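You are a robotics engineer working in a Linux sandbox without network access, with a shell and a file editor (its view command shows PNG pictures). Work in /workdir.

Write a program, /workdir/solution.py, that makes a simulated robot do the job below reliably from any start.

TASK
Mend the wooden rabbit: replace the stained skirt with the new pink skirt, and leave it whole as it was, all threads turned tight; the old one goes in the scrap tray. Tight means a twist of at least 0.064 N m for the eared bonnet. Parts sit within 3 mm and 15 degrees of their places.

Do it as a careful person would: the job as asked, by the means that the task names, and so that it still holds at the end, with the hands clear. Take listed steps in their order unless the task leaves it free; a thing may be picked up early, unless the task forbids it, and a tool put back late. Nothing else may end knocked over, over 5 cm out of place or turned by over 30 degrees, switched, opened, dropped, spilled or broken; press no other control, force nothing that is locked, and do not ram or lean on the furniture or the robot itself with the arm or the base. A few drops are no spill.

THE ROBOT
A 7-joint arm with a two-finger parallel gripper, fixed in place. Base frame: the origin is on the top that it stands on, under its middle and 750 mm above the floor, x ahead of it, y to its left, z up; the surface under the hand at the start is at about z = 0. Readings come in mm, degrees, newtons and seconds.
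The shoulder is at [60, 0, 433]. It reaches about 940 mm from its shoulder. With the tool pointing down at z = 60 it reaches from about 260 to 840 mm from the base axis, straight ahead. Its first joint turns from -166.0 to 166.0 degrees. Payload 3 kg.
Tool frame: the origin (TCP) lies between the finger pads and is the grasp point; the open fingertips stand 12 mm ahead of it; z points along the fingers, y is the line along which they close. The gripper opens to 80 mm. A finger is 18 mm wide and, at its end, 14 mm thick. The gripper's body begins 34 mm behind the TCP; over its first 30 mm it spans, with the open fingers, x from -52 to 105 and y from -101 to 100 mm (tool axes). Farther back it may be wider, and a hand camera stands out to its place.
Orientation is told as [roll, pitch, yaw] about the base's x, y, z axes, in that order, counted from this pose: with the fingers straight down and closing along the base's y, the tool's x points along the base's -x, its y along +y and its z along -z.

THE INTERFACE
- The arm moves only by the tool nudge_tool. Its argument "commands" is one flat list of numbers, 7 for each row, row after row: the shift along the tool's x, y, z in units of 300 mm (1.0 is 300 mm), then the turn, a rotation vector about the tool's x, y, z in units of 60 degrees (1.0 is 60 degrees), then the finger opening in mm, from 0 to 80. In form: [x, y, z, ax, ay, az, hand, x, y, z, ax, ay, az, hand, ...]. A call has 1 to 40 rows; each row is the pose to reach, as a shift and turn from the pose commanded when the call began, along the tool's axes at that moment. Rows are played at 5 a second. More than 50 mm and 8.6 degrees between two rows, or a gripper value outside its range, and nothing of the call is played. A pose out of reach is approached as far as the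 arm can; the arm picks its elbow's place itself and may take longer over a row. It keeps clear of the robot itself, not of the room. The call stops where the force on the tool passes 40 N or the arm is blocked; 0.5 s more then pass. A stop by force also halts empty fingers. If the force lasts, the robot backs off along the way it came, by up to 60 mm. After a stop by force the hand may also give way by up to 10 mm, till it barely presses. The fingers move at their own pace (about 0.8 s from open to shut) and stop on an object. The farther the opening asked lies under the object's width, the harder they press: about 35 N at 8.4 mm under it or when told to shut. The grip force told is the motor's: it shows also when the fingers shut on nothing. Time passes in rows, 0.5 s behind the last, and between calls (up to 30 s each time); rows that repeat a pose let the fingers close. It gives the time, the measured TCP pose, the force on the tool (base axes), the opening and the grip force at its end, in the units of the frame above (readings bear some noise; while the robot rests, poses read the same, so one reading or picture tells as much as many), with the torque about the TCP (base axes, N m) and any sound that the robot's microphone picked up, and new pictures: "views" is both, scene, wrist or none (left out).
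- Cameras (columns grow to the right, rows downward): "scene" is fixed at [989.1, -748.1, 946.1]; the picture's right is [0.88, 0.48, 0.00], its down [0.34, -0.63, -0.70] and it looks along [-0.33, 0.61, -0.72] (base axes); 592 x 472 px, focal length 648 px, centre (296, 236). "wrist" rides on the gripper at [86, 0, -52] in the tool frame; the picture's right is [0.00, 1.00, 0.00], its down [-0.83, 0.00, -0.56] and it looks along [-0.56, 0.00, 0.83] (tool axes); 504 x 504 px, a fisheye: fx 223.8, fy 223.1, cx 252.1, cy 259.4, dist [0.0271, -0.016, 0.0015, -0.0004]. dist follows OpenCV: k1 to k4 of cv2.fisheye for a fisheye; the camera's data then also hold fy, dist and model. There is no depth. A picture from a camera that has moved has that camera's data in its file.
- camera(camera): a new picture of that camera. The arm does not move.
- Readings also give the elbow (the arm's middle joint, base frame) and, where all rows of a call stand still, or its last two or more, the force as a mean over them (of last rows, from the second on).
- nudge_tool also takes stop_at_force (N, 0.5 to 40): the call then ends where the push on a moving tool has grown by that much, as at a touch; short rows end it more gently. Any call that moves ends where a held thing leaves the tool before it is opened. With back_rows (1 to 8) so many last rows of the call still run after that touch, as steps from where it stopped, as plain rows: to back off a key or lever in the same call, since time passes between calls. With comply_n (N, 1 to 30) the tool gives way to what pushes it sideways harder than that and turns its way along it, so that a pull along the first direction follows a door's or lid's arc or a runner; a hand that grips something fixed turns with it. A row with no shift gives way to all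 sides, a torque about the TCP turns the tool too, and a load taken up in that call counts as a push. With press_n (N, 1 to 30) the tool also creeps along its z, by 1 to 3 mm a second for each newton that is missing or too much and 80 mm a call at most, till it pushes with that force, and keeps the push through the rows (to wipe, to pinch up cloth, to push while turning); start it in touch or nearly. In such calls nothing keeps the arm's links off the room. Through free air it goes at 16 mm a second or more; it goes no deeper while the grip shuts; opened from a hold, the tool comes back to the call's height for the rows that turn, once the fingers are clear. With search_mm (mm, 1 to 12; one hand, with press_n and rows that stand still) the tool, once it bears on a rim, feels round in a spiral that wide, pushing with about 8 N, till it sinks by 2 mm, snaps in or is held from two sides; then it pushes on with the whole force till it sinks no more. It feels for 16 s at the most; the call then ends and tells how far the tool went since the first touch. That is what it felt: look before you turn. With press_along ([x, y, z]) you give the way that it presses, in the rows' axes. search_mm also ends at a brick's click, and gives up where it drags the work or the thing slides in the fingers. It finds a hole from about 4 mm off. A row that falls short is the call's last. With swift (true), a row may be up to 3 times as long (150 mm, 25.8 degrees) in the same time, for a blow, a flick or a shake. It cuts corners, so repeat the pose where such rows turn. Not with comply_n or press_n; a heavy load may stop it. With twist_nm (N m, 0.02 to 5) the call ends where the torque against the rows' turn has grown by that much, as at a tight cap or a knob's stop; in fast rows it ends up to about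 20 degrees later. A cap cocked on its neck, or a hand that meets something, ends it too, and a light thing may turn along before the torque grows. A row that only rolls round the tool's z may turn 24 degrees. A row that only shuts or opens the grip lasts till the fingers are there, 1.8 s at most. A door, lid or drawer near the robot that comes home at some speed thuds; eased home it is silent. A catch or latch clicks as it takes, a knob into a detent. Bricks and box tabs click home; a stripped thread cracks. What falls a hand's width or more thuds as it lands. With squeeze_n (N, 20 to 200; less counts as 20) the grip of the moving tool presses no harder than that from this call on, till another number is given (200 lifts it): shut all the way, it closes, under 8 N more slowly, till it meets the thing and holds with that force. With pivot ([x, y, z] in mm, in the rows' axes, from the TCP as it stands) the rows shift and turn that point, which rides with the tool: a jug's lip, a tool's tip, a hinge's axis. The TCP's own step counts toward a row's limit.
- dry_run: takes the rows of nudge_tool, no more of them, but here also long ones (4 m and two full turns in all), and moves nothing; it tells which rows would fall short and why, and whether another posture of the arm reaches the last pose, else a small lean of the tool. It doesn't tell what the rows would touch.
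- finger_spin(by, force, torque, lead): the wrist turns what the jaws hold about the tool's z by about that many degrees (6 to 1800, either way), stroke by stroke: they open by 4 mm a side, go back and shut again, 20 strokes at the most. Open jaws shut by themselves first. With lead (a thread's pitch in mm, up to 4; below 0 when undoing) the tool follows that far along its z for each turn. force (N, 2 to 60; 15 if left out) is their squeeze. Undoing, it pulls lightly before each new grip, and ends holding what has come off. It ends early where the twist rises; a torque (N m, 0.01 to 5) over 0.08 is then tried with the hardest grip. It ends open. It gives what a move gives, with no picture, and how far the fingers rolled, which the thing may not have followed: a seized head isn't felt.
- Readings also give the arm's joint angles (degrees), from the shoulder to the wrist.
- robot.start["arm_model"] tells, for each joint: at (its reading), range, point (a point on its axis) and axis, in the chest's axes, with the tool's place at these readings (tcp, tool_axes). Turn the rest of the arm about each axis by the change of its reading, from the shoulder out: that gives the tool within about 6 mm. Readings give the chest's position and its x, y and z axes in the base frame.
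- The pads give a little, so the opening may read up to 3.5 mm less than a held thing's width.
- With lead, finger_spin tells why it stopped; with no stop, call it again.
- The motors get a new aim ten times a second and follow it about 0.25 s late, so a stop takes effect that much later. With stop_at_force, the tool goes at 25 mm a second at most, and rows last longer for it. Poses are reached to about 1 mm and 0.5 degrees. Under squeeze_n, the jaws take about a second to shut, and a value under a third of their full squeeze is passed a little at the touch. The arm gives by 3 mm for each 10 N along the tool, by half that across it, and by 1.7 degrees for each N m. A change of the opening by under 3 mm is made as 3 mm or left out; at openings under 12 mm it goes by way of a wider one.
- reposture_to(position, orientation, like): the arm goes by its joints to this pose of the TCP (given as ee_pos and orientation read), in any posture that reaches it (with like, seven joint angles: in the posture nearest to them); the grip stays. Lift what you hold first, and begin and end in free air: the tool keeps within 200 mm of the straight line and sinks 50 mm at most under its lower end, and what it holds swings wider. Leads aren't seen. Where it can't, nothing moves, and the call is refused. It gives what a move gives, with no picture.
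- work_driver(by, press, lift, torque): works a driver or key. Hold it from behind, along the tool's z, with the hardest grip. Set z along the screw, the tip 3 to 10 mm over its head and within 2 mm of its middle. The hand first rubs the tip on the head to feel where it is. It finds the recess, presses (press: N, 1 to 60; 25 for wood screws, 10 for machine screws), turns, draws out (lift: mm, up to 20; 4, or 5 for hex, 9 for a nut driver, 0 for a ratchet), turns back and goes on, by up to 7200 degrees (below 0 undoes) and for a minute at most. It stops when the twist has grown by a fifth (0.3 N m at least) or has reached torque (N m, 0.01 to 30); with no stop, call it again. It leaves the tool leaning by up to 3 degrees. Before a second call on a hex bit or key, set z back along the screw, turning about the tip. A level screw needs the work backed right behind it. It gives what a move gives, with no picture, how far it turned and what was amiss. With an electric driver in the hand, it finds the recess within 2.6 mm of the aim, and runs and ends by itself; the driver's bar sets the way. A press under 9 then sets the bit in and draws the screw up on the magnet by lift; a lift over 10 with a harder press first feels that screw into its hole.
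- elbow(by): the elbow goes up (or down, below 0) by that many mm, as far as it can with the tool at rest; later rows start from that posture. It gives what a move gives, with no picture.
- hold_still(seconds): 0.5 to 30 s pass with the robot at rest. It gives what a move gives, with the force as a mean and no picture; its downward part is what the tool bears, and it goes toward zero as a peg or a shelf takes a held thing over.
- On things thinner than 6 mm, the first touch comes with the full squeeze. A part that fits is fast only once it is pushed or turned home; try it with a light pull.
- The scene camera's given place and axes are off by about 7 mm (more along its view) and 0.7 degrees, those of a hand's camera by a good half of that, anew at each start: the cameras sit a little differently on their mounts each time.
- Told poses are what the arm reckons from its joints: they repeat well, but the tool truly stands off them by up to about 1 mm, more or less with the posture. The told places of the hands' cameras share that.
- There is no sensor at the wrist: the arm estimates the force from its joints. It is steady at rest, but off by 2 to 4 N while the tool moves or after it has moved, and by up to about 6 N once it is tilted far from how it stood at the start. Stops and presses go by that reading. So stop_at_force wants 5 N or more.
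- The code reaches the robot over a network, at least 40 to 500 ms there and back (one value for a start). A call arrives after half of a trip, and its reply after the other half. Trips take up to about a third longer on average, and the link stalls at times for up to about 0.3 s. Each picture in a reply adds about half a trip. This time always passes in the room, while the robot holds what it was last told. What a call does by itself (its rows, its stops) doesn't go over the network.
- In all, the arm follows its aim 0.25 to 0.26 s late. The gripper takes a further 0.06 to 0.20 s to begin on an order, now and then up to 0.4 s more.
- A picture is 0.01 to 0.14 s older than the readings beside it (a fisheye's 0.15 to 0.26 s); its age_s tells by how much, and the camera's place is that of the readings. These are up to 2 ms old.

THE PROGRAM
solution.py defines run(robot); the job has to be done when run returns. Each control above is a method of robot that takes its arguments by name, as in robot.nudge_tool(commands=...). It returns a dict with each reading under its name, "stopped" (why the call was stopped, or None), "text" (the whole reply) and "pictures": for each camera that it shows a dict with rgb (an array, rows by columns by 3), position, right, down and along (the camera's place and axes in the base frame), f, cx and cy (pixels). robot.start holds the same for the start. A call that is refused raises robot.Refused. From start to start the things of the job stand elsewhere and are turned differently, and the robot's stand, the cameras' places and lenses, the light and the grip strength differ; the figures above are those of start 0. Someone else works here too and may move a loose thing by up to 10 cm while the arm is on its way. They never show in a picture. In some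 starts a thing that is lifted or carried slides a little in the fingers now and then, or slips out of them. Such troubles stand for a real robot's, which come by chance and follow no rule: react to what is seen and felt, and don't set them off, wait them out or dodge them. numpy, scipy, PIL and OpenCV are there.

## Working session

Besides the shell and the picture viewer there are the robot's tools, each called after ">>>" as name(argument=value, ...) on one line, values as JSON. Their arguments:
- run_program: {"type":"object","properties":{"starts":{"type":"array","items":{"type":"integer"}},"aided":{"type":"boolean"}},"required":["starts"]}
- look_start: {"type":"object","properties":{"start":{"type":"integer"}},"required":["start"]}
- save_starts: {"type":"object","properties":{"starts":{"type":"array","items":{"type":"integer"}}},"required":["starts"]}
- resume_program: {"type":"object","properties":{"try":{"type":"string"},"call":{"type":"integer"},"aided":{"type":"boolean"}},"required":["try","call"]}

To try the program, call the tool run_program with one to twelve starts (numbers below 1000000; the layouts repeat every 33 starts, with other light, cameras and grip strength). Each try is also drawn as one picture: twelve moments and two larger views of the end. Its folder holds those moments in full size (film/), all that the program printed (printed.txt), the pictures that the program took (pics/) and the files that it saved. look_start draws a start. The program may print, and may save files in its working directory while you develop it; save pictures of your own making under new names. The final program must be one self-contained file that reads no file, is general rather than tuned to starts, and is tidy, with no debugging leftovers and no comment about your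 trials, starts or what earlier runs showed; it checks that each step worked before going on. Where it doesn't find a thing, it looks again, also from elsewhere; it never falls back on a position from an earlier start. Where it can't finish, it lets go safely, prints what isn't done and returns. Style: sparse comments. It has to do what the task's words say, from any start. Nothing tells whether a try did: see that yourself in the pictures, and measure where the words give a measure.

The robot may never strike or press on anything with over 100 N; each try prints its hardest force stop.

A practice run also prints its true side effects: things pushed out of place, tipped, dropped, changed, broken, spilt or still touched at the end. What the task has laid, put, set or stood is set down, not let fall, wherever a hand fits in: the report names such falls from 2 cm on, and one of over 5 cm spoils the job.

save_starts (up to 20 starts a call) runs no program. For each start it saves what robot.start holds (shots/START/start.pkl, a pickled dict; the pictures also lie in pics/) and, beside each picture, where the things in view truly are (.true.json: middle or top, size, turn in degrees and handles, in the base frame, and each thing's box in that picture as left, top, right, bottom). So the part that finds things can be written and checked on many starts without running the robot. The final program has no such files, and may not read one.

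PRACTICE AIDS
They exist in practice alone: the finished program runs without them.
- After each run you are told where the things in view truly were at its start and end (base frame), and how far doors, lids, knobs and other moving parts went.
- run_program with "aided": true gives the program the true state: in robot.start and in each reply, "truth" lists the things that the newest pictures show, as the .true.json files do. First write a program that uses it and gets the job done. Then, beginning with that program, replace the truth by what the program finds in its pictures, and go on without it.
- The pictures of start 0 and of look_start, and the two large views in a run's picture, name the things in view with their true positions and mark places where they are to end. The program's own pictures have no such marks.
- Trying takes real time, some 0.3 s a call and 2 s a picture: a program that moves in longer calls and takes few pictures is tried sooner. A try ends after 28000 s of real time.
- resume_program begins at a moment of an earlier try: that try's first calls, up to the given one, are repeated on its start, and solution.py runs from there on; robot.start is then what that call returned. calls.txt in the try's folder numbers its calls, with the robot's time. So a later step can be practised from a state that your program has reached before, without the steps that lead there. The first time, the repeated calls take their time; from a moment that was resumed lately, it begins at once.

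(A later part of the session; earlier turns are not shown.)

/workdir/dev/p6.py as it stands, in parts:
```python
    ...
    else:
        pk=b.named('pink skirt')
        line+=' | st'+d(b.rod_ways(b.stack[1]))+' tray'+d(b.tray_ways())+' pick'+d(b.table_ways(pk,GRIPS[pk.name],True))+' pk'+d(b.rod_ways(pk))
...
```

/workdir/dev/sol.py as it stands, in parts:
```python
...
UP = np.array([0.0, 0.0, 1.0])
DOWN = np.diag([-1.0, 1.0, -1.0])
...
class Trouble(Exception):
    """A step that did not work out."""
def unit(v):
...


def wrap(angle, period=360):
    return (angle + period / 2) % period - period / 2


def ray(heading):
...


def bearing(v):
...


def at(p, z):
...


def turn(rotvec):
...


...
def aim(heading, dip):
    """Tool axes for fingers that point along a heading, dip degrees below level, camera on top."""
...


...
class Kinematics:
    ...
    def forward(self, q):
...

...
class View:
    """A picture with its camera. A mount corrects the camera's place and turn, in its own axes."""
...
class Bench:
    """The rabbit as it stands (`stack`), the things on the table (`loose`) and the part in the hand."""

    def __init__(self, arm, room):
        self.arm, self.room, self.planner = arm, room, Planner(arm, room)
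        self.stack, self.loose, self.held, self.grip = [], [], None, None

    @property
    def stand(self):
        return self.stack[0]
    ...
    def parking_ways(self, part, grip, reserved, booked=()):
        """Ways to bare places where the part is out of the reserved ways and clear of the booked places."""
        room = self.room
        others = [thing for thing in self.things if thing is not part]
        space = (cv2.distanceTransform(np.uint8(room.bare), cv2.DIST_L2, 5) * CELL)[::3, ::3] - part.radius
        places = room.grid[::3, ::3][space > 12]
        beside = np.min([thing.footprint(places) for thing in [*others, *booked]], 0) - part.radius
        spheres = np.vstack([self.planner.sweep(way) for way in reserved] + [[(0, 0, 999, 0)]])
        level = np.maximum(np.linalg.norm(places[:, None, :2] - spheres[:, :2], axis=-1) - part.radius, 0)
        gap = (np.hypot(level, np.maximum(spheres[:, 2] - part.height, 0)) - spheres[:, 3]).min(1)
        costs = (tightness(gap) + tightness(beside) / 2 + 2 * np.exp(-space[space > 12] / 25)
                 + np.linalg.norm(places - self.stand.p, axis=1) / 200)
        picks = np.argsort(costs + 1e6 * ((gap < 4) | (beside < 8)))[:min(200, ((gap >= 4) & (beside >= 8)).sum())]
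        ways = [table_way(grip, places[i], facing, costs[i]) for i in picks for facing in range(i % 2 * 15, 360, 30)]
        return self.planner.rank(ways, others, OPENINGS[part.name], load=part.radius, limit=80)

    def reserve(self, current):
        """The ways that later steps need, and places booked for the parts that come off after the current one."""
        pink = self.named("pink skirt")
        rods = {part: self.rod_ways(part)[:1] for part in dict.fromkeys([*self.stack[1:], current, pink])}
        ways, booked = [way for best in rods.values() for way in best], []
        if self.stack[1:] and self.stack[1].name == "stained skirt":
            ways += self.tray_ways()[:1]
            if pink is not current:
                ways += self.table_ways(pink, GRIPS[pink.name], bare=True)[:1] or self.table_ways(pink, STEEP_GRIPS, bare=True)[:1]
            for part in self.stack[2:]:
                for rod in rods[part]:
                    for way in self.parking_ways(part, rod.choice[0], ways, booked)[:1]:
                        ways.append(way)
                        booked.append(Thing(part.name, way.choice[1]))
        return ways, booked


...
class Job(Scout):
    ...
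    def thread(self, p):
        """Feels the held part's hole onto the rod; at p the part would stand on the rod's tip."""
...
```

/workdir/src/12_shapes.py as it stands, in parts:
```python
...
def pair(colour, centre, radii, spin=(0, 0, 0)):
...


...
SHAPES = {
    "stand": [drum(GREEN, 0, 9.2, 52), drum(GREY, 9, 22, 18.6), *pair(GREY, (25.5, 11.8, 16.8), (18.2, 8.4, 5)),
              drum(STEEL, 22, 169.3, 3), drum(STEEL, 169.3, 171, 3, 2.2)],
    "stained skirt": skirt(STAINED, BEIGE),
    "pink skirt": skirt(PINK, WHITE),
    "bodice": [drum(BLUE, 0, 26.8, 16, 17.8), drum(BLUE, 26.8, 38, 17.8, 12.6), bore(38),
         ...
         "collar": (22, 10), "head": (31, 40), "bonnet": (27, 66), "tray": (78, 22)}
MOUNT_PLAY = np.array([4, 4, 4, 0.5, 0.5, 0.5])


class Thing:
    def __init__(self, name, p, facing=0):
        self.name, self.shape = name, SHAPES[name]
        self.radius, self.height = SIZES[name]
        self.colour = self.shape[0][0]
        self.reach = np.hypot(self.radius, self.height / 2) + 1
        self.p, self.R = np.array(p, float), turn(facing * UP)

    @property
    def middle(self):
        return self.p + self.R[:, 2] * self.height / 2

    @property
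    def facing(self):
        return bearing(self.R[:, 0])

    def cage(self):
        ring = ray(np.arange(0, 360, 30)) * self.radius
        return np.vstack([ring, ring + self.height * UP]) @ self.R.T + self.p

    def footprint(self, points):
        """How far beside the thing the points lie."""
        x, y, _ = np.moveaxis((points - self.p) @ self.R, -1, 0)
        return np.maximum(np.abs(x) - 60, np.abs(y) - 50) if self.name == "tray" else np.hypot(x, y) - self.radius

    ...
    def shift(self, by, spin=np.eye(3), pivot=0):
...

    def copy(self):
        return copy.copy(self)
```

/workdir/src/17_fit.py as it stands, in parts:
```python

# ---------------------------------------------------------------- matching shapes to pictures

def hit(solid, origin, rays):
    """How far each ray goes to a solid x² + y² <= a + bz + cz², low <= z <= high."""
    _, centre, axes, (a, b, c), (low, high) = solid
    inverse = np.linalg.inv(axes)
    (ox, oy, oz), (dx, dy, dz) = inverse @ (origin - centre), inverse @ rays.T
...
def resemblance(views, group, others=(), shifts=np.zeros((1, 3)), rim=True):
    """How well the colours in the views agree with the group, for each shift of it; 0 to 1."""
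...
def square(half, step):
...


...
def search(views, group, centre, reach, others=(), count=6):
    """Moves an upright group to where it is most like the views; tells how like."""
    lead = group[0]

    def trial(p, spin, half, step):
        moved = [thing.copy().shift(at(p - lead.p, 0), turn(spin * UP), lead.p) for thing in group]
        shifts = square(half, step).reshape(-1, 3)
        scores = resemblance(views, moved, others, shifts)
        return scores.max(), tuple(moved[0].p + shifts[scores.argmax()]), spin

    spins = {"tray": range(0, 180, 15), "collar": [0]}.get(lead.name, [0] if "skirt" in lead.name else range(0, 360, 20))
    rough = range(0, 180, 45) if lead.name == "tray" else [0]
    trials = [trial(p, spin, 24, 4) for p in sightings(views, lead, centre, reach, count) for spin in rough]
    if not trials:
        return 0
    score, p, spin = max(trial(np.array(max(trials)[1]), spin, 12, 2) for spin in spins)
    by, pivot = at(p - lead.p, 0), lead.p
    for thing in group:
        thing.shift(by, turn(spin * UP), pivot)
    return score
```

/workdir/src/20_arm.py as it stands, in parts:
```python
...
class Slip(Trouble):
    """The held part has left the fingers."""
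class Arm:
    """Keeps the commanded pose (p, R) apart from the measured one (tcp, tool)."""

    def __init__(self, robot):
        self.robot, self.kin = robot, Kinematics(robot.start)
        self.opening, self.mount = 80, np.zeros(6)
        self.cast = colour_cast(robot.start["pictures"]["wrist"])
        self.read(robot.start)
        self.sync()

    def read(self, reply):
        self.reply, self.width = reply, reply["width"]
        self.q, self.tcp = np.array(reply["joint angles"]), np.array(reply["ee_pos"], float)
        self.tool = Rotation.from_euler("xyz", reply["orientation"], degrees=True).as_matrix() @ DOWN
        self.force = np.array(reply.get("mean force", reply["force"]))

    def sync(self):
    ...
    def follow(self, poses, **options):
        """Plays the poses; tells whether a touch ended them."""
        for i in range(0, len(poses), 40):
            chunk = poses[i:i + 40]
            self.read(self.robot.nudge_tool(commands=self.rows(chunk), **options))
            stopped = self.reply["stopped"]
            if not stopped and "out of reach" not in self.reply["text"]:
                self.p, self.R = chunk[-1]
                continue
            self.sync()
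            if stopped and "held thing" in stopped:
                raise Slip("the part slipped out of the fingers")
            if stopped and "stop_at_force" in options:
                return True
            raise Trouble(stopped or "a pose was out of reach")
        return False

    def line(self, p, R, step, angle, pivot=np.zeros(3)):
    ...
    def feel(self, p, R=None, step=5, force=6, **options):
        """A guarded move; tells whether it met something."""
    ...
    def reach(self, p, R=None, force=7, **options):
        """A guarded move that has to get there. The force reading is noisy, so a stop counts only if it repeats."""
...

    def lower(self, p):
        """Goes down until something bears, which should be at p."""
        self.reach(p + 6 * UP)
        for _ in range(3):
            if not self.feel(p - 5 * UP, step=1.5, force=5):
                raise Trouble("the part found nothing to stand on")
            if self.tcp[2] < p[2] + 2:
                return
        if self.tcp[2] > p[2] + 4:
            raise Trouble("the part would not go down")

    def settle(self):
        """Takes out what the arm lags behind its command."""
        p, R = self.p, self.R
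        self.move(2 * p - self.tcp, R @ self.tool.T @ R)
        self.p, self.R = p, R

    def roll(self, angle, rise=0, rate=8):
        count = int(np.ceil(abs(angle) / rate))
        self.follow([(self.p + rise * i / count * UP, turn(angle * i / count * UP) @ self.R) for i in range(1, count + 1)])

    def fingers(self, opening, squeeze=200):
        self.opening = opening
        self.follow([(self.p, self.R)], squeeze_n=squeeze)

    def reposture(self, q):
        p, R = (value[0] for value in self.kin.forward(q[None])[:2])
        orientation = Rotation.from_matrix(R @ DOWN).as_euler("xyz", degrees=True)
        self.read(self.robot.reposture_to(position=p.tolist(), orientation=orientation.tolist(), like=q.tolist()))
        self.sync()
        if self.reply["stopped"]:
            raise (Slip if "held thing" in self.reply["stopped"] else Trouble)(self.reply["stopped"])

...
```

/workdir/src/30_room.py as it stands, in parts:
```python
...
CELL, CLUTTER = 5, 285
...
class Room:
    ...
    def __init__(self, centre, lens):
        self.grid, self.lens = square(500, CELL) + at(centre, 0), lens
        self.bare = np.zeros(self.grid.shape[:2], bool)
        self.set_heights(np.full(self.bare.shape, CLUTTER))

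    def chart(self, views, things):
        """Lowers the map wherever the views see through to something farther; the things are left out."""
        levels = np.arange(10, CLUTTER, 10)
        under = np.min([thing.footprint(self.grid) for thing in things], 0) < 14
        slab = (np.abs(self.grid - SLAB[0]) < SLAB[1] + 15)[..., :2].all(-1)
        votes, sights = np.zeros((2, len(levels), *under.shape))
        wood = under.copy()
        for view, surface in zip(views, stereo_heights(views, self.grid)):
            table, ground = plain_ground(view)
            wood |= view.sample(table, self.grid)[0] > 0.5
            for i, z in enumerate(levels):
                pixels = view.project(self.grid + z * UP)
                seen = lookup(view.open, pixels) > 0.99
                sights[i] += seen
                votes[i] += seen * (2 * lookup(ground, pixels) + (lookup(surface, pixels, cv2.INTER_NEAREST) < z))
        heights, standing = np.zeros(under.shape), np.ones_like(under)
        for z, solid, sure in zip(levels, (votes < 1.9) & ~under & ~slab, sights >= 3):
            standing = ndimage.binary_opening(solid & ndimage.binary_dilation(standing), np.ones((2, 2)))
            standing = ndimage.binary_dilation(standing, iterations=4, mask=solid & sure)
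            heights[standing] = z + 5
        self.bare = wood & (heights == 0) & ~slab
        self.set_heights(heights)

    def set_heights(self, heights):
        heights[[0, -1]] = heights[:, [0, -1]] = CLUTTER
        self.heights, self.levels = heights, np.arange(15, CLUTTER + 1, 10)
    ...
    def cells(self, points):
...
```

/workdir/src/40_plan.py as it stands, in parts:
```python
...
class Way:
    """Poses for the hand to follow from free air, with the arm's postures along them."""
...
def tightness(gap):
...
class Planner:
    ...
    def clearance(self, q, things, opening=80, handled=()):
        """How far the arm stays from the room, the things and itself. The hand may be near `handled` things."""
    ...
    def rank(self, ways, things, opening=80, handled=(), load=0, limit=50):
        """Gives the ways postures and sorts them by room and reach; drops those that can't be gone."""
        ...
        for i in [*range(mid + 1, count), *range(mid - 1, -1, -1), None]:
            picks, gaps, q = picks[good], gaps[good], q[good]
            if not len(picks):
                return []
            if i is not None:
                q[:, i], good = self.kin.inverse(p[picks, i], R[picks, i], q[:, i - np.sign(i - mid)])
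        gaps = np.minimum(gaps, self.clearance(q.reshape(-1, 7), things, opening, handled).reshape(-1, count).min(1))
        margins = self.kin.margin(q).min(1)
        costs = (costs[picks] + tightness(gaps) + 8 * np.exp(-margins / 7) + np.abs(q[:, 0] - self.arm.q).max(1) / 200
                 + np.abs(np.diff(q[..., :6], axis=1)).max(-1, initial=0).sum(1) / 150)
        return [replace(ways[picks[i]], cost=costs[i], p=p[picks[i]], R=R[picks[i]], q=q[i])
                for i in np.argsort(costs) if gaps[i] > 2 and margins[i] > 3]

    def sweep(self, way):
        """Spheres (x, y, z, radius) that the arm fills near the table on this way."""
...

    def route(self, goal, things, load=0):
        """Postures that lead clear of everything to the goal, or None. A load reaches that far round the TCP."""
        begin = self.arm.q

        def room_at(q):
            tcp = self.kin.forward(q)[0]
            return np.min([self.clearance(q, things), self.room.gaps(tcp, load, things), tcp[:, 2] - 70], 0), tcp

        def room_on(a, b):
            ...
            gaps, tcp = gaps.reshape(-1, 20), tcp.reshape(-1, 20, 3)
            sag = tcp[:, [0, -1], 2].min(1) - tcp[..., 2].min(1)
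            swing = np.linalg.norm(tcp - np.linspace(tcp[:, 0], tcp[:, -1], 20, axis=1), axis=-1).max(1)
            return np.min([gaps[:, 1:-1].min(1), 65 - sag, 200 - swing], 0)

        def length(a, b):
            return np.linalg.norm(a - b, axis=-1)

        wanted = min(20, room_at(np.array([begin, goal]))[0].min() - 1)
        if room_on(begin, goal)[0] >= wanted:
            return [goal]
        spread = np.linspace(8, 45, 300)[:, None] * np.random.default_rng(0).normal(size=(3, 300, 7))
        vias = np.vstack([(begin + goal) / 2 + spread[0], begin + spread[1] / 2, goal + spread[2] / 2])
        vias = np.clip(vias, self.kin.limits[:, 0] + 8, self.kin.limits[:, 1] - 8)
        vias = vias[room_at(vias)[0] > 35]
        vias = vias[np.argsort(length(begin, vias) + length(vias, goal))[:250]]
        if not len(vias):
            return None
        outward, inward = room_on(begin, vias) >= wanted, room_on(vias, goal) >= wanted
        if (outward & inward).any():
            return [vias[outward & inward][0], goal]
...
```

```bash
cd /workdir; cp -r src src_v1; python - <<'EOF'
import re
def sub(f,a,b,n=1):
    s=open(f).read(); assert a in s,(f,a); open(f,'w').write(s.replace(a,b,n))
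f='src/12_shapes.py'
sub(f,'''MOUNT_PLAY = np.array([4, 4, 4, 0.5, 0.5, 0.5])

''','''ROUND = ("stained skirt", "pink skirt", "collar")


def surface(shape):
    rings = [(ray(np.arange(0, 360, 20)) * np.sqrt(max(a + b * z + c * z * z, 0)) + z * UP) @ axes.T + centre
             for _, centre, axes, (a, b, c), span in shape for z in np.linspace(*span, 7)]
    return np.vstack(rings)


SURFACES = {name: surface(shape) for name, shape in SHAPES.items()}

''')
sub(f,'''    def cage(self):''','''    @property
    def tilt(self):
        return np.degrees(np.arccos(np.clip(self.R[2, 2], -1, 1)))

    def cage(self):''')
sub(f,'''        x, y, _ = np.moveaxis((points - self.p) @ self.R, -1, 0)
        return np.maximum''','''        x, y, _ = np.moveaxis((points - self.middle) @ turn(self.facing * UP), -1, 0)
        return np.maximum''')
sub(f,'''    def copy(self):
        return copy.copy(self)''','''    def copy(self):
        return copy.copy(self)

    def resting(self, place, R):
        """A copy with the axes R, its middle over the place and its lowest point at the place's height."""
        thing = self.copy()
        thing.p, thing.R = place - at(R[:, 2] * self.height / 2, (SURFACES[self.name] @ R[2]).min()), R
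        return thing''')
f='src/17_fit.py'
sub(f,'''# ---------------------------------------------------------------- matching shapes to pictures

''','''# ---------------------------------------------------------------- matching shapes to pictures

MOUNT_PLAY = np.array([4, 4, 4, 0.5, 0.5, 0.5])


''')
sub(f,'''    spins = {"tray": range(0, 180, 15), "collar": [0]}.get(lead.name, [0] if "skirt" in lead.name else range(0, 360, 20))''',
'''    spins = range(0, 180, 15) if lead.name == "tray" else [0] if lead.name in ROUND else range(0, 360, 20)''')
open(f,'a').write('''

def attitudes(part, tilts, step):
    """Axes for a part that leans by one of the tilts, in every direction and with every side down."""
    for tilt in tilts:
        level = tilt in (0, 180)
        headings = [0] if level and part.name in ROUND else range(0, 360, step // (1 + level))
        rolls = [0] if level or part.name in ROUND else range(0, 360, step)
        for heading, roll in product(headings, rolls):
            yield Rotation.from_euler("ZYZ", (heading, tilt, roll), degrees=True).as_matrix()


def likest(views, part, places, axes, others, half, step):
    """The part resting near each of the places with each of the axes; the one most like the views first."""
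    shifts, trials = square(half, step).reshape(-1, 3), []
    for place, R in product(places, axes):
        trial = part.resting(place, R)
        scores = resemblance(views, [trial], others, shifts)
        trials.append((scores.max(), trial.shift(shifts[scores.argmax()])))
    return [trial for _, trial in sorted(trials, key=lambda pair: -pair[0])]
''')
f='src/20_arm.py'
s=open(f).read()
a=s.index('    def lower(self, p):'); b=s.index('    def settle(self):')
s=s[:a]+'''    def lower(self, p, slack=4):
        """Goes down until something bears, which should be within `slack` of p."""
        self.reach(p + (slack + 2) * UP)
        for _ in range(6):
            before = self.tcp[2]
            if not self.feel(p - (slack + 1) * UP, step=1.5, force=5):
                raise Trouble("the part found nothing to stand on")
            if self.tcp[2] < p[2] + 2 or before - self.tcp[2] < 0.5:
                break
        if self.tcp[2] > p[2] + slack:
            raise Trouble("the part would not go down")

'''+s[b:]
a=s.index('    def roll(self'); b=s.index('    def fingers(')
s=s[:a]+'''    def roll(self, angle, lift=0, pitch=0, rate=8):
        """Turns about the upright, lifted at once by `lift` and rising as on a thread."""
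        angles = np.linspace(0, angle, int(np.ceil(abs(angle) / rate)) + 1)
        self.follow([(self.p + (lift + pitch * a / 360) * UP, turn(a * UP) @ self.R) for a in angles])

'''+s[b:]
a=s.index('    def reposture(')
s=s[:a]+'''    def reposture(self, q, longest=70):
        """Goes to a posture by the joints, in steps short enough to keep to the straight way between them."""
        begin, count = self.q, int(np.abs(q - self.q)[:6].max() // longest) + 1
        for i in range(1, count + 1):
            like = begin + (q - begin) * i / count
            p, R = (value[0] for value in self.kin.forward(like[None])[:2])
            orientation = Rotation.from_matrix(R @ DOWN).as_euler("xyz", degrees=True)
            try:
                self.read(self.robot.reposture_to(position=p.tolist(), orientation=orientation.tolist(), like=like.tolist()))
            except self.robot.Refused:
                if longest < 25:
                    raise
                return self.reposture(q, longest / 2)
            self.sync()
            self.check()

    def check(self):
        stopped = self.reply["stopped"]
        if "held thing" in (stopped or "") or self.width < self.least:
            raise Slip("the part slipped in the fingers")
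        if stopped or "out of reach" in self.reply["text"]:
            raise Trouble(stopped or "a pose was out of reach")

    def wait(self, seconds=0.5):
        self.read(self.robot.hold_still(seconds=seconds))

    def look(self):
        self.wait()
        self.check()
        return View(self.robot.camera(camera="wrist")["pictures"]["wrist"], self.cast, self.mount, self.width)
'''
a=s.index('            stopped = self.reply["stopped"]\n            if not stopped'); b=s.index('        return False\n')
s=s[:a]+'''            try:
                self.check()
            except Trouble as trouble:
                self.sync()
                if "stop_at_force" in options and self.reply["stopped"] and not isinstance(trouble, Slip):
                    return True
                raise
            self.p, self.R = chunk[-1]
'''+s[b:]
s=s.replace('''    """Keeps the commanded pose (p, R) apart from the measured one (tcp, tool)."""''','''    """Keeps the commanded pose (p, R) apart from the measured one (tcp, tool).

    An opening under `least` means that the held part is gone."""''')
s=s.replace("self.opening, self.mount = 80, np.zeros(6)","self.opening, self.least, self.mount = 80, -1, np.zeros(6)")
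s=s.replace('''        self.force = np.array(reply.get("mean force", reply["force"]))\n''','')
open(f,'w').write(s)

f='src/30_room.py'
sub(f,"        self.bare = np.zeros(self.grid.shape[:2], bool)\n        self.set_heights(np.full(self.bare.shape, CLUTTER))","        self.set(np.full(self.grid.shape[:2], CLUTTER), np.zeros(self.grid.shape[:2], bool))")
sub(f,'''        self.bare = wood & (heights == 0) & ~slab
        self.set_heights(heights)

    def set_heights(self, heights):
''','''        self.set(heights, wood & (heights == 0) & ~slab)

    def set(self, heights, bare):
        """`inland` tells how far a place lies inside the bare part of the table."""
        self.inland = (ndimage.distance_transform_edt(bare) - ndimage.distance_transform_edt(~bare)) * CELL
''')
f='src/40_plan.py'
s=open(f).read()
a=s.index('    def route('); b=s.index('        def length(')
s=s[:a]+'''    def route(self, goal, things, load=0, inland=False):
        """Postures that lead clear of everything to the goal, or None.

        A load reaches that far round the TCP; with `inland` it is kept over the bare table."""
        begin = self.arm.q

        def room_at(q):
            tcp = self.kin.forward(q)[0]
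            gaps = [self.clearance(q, things), self.room.gaps(tcp, load, things), tcp[:, 2] - 70]
            return np.min(gaps + [self.room.inland[self.room.cells(tcp)] + 10] * inland, 0)

        def room_on(a, b):
            return room_at(np.linspace(a, b, 20, axis=-2)[..., 1:-1, :].reshape(-1, 7)).reshape(-1, 18).min(1)

'''+s[b:]
s=s.replace("room_at(np.array([begin, goal]))[0].min() - 1","room_at(np.array([begin, goal])).min() - 1").replace("vias[room_at(vias)[0] > 35]","vias[room_at(vias) > 35]")
s=s.replace("np.abs(q[:, 0] - self.arm.q).max(1) / 200","np.abs(q[:, 0] - self.arm.q)[:, :6].max(1) / 120")
open(f,'w').write(s)
EOF
cat > src/50_ways.py <<'EOF'


# ---------------------------------------------------------------- grips and ways

ROD, ABOVE, HOVER, TRAY_FLOOR = 171, 217, 150, 4
ORDER = ("pink skirt", "bodice", "collar", "head", "bonnet")
ANY_SIDE = range(0, 360, 15)


@dataclass
class Handling:
    """How a part is handled on the rod: `dips` gives the TCP's height over its foot for each dip of the fingers."""
    seat: float
    width: float
    opening: float
    sides: list
    dips: dict
    skew_cost: float
    waist: float
    safe_tilt: float


def about(*angles):
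    return [side + angle for side in (0, 180) for angle in angles]


PARTS = {
    "stained skirt": Handling(22, 54.7, 76, ANY_SIDE, {20: 21}, 0, waist=21, safe_tilt=38),
    "pink skirt": Handling(22, 54.7, 76, ANY_SIDE, {33: 21}, 0, waist=21, safe_tilt=38),
    "bodice": Handling(72, 49.5, 72, about(-20, -10, 0, 10, 20), {40: 28}, 2, waist=27, safe_tilt=24),
    "collar": Handling(110, 43, 66, ANY_SIDE, {45: 15.5}, 0, waist=5, safe_tilt=40),
    "head": Handling(120, 44, 70, about(-30, -15, 0, 15, 30), dict.fromkeys((45, 60, 75, 90), 21.5), 0.7, waist=21, safe_tilt=14),
    "bonnet": Handling(161, 6, 50, about(90), {90: 39}, 0, waist=15, safe_tilt=42)}


@dataclass(eq=False)
class Grip:
    """The tool's place and axes in a part's own axes."""
    p: np.ndarray
    R: np.ndarray
    cost: float = 0

    @staticmethod
    def of(part, p, R):
        return Grip((p - part.p) @ part.R, part.R.T @ R)

    def on(self, part):
        return part.p + part.R @ self.p, part.R @ self.R


GRIPS = {name: [Grip(height * UP, aim(side, dip), part.skew_cost * (wrap(side, 180) / 20) ** 2)
                for side in part.sides for dip, height in part.dips.items()] for name, part in PARTS.items()}


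def ahead(R):
    return np.cross(UP, R[:, 1])


def lowest(dip):
    """The TCP's height at which the hand meets the table."""
    return np.interp(dip, (20, 30, 34, 38, 60, 90, 116, 120), (34.4, 23.9, 19.3, 15.5, 15.1, 13, 16, 22))


def landing(part, grip, dips=range(21, 121, 2)):
    """The held part's most nearly upright pose on the table, with its cost, among the hand's dips."""
    options = []
    for dip in dips:
        pose = part.resting(np.zeros(3), aim(0, dip) @ grip.R.T)
        drop = max(lowest(dip) - grip.on(pose)[0][2], 0)
        lean = pose.tilt / PARTS[part.name].safe_tilt
        options.append((drop + min(3 * lean ** 2, 7 + lean / 2), pose.shift(drop * UP)))
    return min(options, key=lambda option: option[0])


def free_grips(part):
    """Grips on a part that lies or stands anyhow, to set it down again as nearly upright as can be."""
    handling, lying = PARTS[part.name], 25 < part.tilt < 155
    headings = bearing(part.R[:, 2]) + np.array(about(-12, 0, 12)) if lying else part.facing + np.array(handling.sides)
    waist = part.p + part.R[:, 2] * (handling.dips[90] if part.name == "bonnet" and not lying else handling.waist)
    points, grips = SURFACES[part.name] @ part.R.T + part.p, []
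    for heading, dip in product(headings, (33, 45, 60, 75, 90, 100, 110, 117)):
        R = aim(heading, dip)
        back = max(lowest(dip) + points[:, 2].min() + 1 - waist[2], 0) / -R[2, 2]
        if back < 16 and ((points - waist) @ R[:, 2]).min() + back > -32:
            grips.append(Grip.of(part, waist - back * R[:, 2], R))
            grips[-1].cost = landing(part, grips[-1], range(21, 121, 4))[0] + (back / 8) ** 2 + 5 * abs(R[:, 1] @ part.R[:, 2])
    return grips


def make_way(choice, cost, poses):
    return Way(choice, cost, *(np.array(column) for column in zip(*poses)))


def table_way(grip, part, cost=0, slide=0):
    """Straight down to a part's place; with `slide`, down behind it and then level."""
    p, R = grip.on(part)
    back = p - slide * ahead(R)
    poses = [(at(back, HOVER), R), (back + (4 if slide else 55) * UP, R), (p, R)]
    return make_way((grip, part, slide), cost + bool(slide), poses)


def rod_way(name, grip, stand, facing, window=0, cost=0):
    """From a lookout behind the rod, over it, and down to the part's seat.

    For the bonnet the hand goes on to roll a quarter turn to either side of the angle `window`."""
    seat = PARTS[name].seat
    p, R = grip.on(Thing(name, at(stand.p, seat), facing))
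    top = at(p, ABOVE)
    poses = [(top - (70 if R[2, 2] > -0.9 else 60) * ahead(R), R), (top, R)]
    if name == "bonnet":
        poses += [(p, turn(angle * UP) @ R) for angle in (0, window, window - 90, window, window + 90)]
    elif name == "pink skirt":
        # Steeply held, the camera would meet the rod: the hand swivels flat about the pads on the way down.
        flat = turn(R[:, 1] * (np.degrees(np.arcsin(-R[2, 2])) - 20))
        pads = at(p, seat + 12.5)
        low = pads + flat @ (p - pads)
        poses += [(at(p, 135), R), (at(low, 95), flat @ R), (low, flat @ R)]
    else:
        poses += [((top + p) / 2, R), (p, R)]
    return make_way((grip, facing, window), cost + grip.cost, poses)
EOF
cat > src/60_bench.py <<'EOF'


# ---------------------------------------------------------------- where things are, and where they can go

def cheapest(ways):
    return sorted(ways, key=lambda way: way.cost)


class Bench:
    """The rabbit as it stands (`stack`), the things on the table (`loose`) and the part in the hand."""

    def __init__(self, arm, room):
        self.arm, self.room, self.planner = arm, room, Planner(arm, room)
        self.stack, self.loose, self.held, self.grip = [], [], None, None

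    @property
    def stand(self):
        return self.stack[0]

    @property
    def things(self):
        return self.stack + self.loose

    def named(self, name):
        return next(thing for thing in [*self.things, self.held] if thing and thing.name == name)

    def besides(self, part):
        return [thing for thing in self.things if thing.name != part.name]

    def floor(self, p):
        """The point under p on the table, in the tray or on the stand's base."""
        return at(p, TRAY_FLOOR * (self.named("tray").footprint(p) < 0) + 9 * (self.stand.footprint(p) < 0))

    def rod_ways(self, part, grips=None, spins=(0,)):
        """Ways to the part's seat. A round part may be spun from the way it should face."""
        facing = part.facing if part in self.stack else self.stand.facing
        windows = (-60, 0, 60) if part.name == "bonnet" else (0,)
        ways = [rod_way(part.name, grip, self.stand, facing + spin, window, 6 * (spin and part.name == "collar"))
                for grip in grips or GRIPS[part.name] for spin in spins for window in windows]
        others = [thing for thing in self.loose if thing.name != part.name]
        return self.planner.rank(ways, others, PARTS[part.name].opening, self.stack)

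    def table_ways(self, part, costs, others, opening=None):
        """Ways to a part on the table, for the grips that have a cost."""
        ways = [table_way(grip, part, cost, slide) for grip, cost in costs.items() for slide in (0, 45)]
        return self.planner.rank(ways, others, opening or PARTS[part.name].opening)

    def free_ways(self, part, others):
        return self.table_ways(part, {grip: grip.cost for grip in free_grips(part)}, others, 76)

    def onward_ways(self, part):
        """For each grip, its ways to the rod."""
        onward = {}
        for way in self.rod_ways(part):
            onward.setdefault(way.choice[0], []).append(way)
        return onward

    def fit_ways(self, part, others, onward):
        """Ways to an upright part with a grip that also takes it onto the rod."""
        if part.tilt > 1 or not onward:
            return []
        if part.name == "pink skirt":
            return self.table_ways(part, dict.fromkeys(GRIPS[part.name], 0), others)
        costs = {grip: ways[0].cost for grip, ways in onward.items()}
        ways = self.table_ways(part, {**dict.fromkeys(GRIPS[part.name] * (part.name == "collar"), 12), **costs}, others)
        for way in ways:
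            way.cost += min((np.abs(rod.q[0] - way.q[0])[:6].max() for rod in onward.get(way.choice[0], ())), default=0) / 120
        return cheapest(ways)

    def tray_ways(self, part, grip):
        """Ways to set the part into the tray; the hand may have to be steeper than it holds the part."""
        tray, ways = self.named("tray"), []
        for dip in (45, 55, 70, 90):
            cost, pose = landing(part, grip, [dip])
            for heading in ANY_SIDE if pose.tilt < PARTS[part.name].safe_tilt else ():
                ways.append(table_way(grip, pose.copy().shift(at(tray.p, TRAY_FLOOR), turn(heading * UP)), cost / 2))
        return self.planner.rank(ways, self.besides(part), 64)

    def parking_ways(self, part, grip, reserved=(), booked=()):
        """Ways to bare places where the part is out of the reserved ways and clear of the booked places."""
        others, pose = self.besides(part), landing(part, grip)[1]
        space = self.room.inland[::3, ::3] - part.radius
        places = self.room.grid[::3, ::3][space > 12]
        beside = np.min([thing.footprint(places) for thing in [*others, *booked]], 0) - part.radius
        spheres = np.vstack([self.planner.sweep(way) for way in reserved] + [[(0, 0, 999, 0)]])
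        level = np.maximum(np.linalg.norm(places[:, None, :2] - spheres[:, :2], axis=-1) - part.radius, 0)
        gap = (np.hypot(level, np.maximum(spheres[:, 2] - part.height, 0)) - spheres[:, 3]).min(1)
        costs = (tightness(gap) + tightness(beside) / 2 + 3 * np.exp(-space[space > 12] / 35)
                 + np.linalg.norm(places - self.stand.p, axis=1) / 200)
        picks = np.argsort(costs + 1e6 * ((gap < 4) | (beside < 8)))[:min(200, ((gap >= 4) & (beside >= 8)).sum())]
        ways = [table_way(grip, pose.copy().shift(places[i], turn(heading * UP)), costs[i])
                for i in picks for heading in range(i % 2 * 15, 360, 30)]
        return self.planner.rank(ways, others, PARTS[part.name].opening, load=part.radius, limit=80)

    def regrip_ways(self, part, grip):
        """Ways to set the part down where it can be taken with a better grip."""
        others, onward, ways, tried = self.besides(part), self.onward_ways(part), [], []
        for way in self.parking_ways(part, grip):
            pose = way.choice[1]
            if len(tried) > 30 or len(ways) > 8:
                break
            if any(np.linalg.norm(pose.p - old.p) < 40 and abs(wrap(pose.facing - old.facing)) < 40 for old in tried):
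                continue
            tried.append(pose)
            if pose.tilt > PARTS[part.name].safe_tilt:
                then = self.free_ways(part.resting(at(pose.middle, 0), aim(bearing(pose.R[:, 2]), 0)), others)
            elif part.name == "stained skirt":
                then = self.free_ways(stood_up(pose), others)
            else:
                then = self.fit_ways(stood_up(pose), others, onward)
            ways += [replace(way, cost=way.cost + after.cost) for after in then[:1]]
        return cheapest(ways)

    def reserve(self, current):
        """The ways that later steps need, and places booked for the parts that come off after the current one."""
        pink, stained = self.named("pink skirt"), self.named("stained skirt")
        rods = {part: self.rod_ways(part)[:1] for part in dict.fromkeys([*self.stack[1:], current, pink])}
        ways, booked = [way for best in rods.values() for way in best], []
        if stained in self.stack:
            bare = [self.stand, *(thing for thing in self.loose if thing is not pink)]
            ways += self.tray_ways(stained, GRIPS[stained.name][0])[:1]
            ways += (self.fit_ways(pink, bare, rods[pink]) or self.free_ways(pink, bare))[:1]
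            for part in self.stack[2:]:
                for rod in rods[part]:
                    for way in self.parking_ways(part, rod.choice[0], ways, booked)[:1]:
                        ways.append(way)
                        booked.append(way.choice[1])
        return ways, booked


def stood_up(pose, level=0):
    """The part as it stands once it has rocked onto its foot."""
    axis = pose.R[:, 2]
    upright = Thing(pose.name, at(pose.p, level))
    upright.R = turn(unit(np.cross(axis, UP)) * pose.tilt) @ pose.R
    return upright
EOF
sed -n 1,200p dev/p6.py
```

```text
from p1 import *
for s in (map(int,sys.argv[1:]) if sys.argv[1:] else range(33)):
    b=bench_of(s); t=time.time(); line='%2d'%s
    for name in ('bonnet','head','collar','bodice'):
        part=b.stack[-1]; ws=b.rod_ways(part)
        if not ws: line+=' NO ROD '+name; break
        g=ws[0].choice[0]; b.stack.pop(); b.held=part
        ps=b.parking_ways(part,g,*b.reserve(part))
        if not ps: line+=' NO PARK '+name; break
        line+=' | %s %.1f park %.1f %s'%(name[:4],ws[0].cost,ps[0].cost,(ps[0].choice[1]-b.stand.p)[:2].round())
        part.p=ps[0].choice[1]; part.R=turn(ps[0].choice[2]*UP); b.loose.append(part); b.held=None
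    else:
        pk=b.named('pink skirt')
        line+=' | st'+d(b.rod_ways(b.stack[1]))+' tray'+d(b.tray_ways())+' pick'+d(b.table_ways(pk,GRIPS[pk.name],True))+' pk'+d(b.rod_ways(pk))
    print(line,'%.1fs'%(time.time()-t),flush=True)
```

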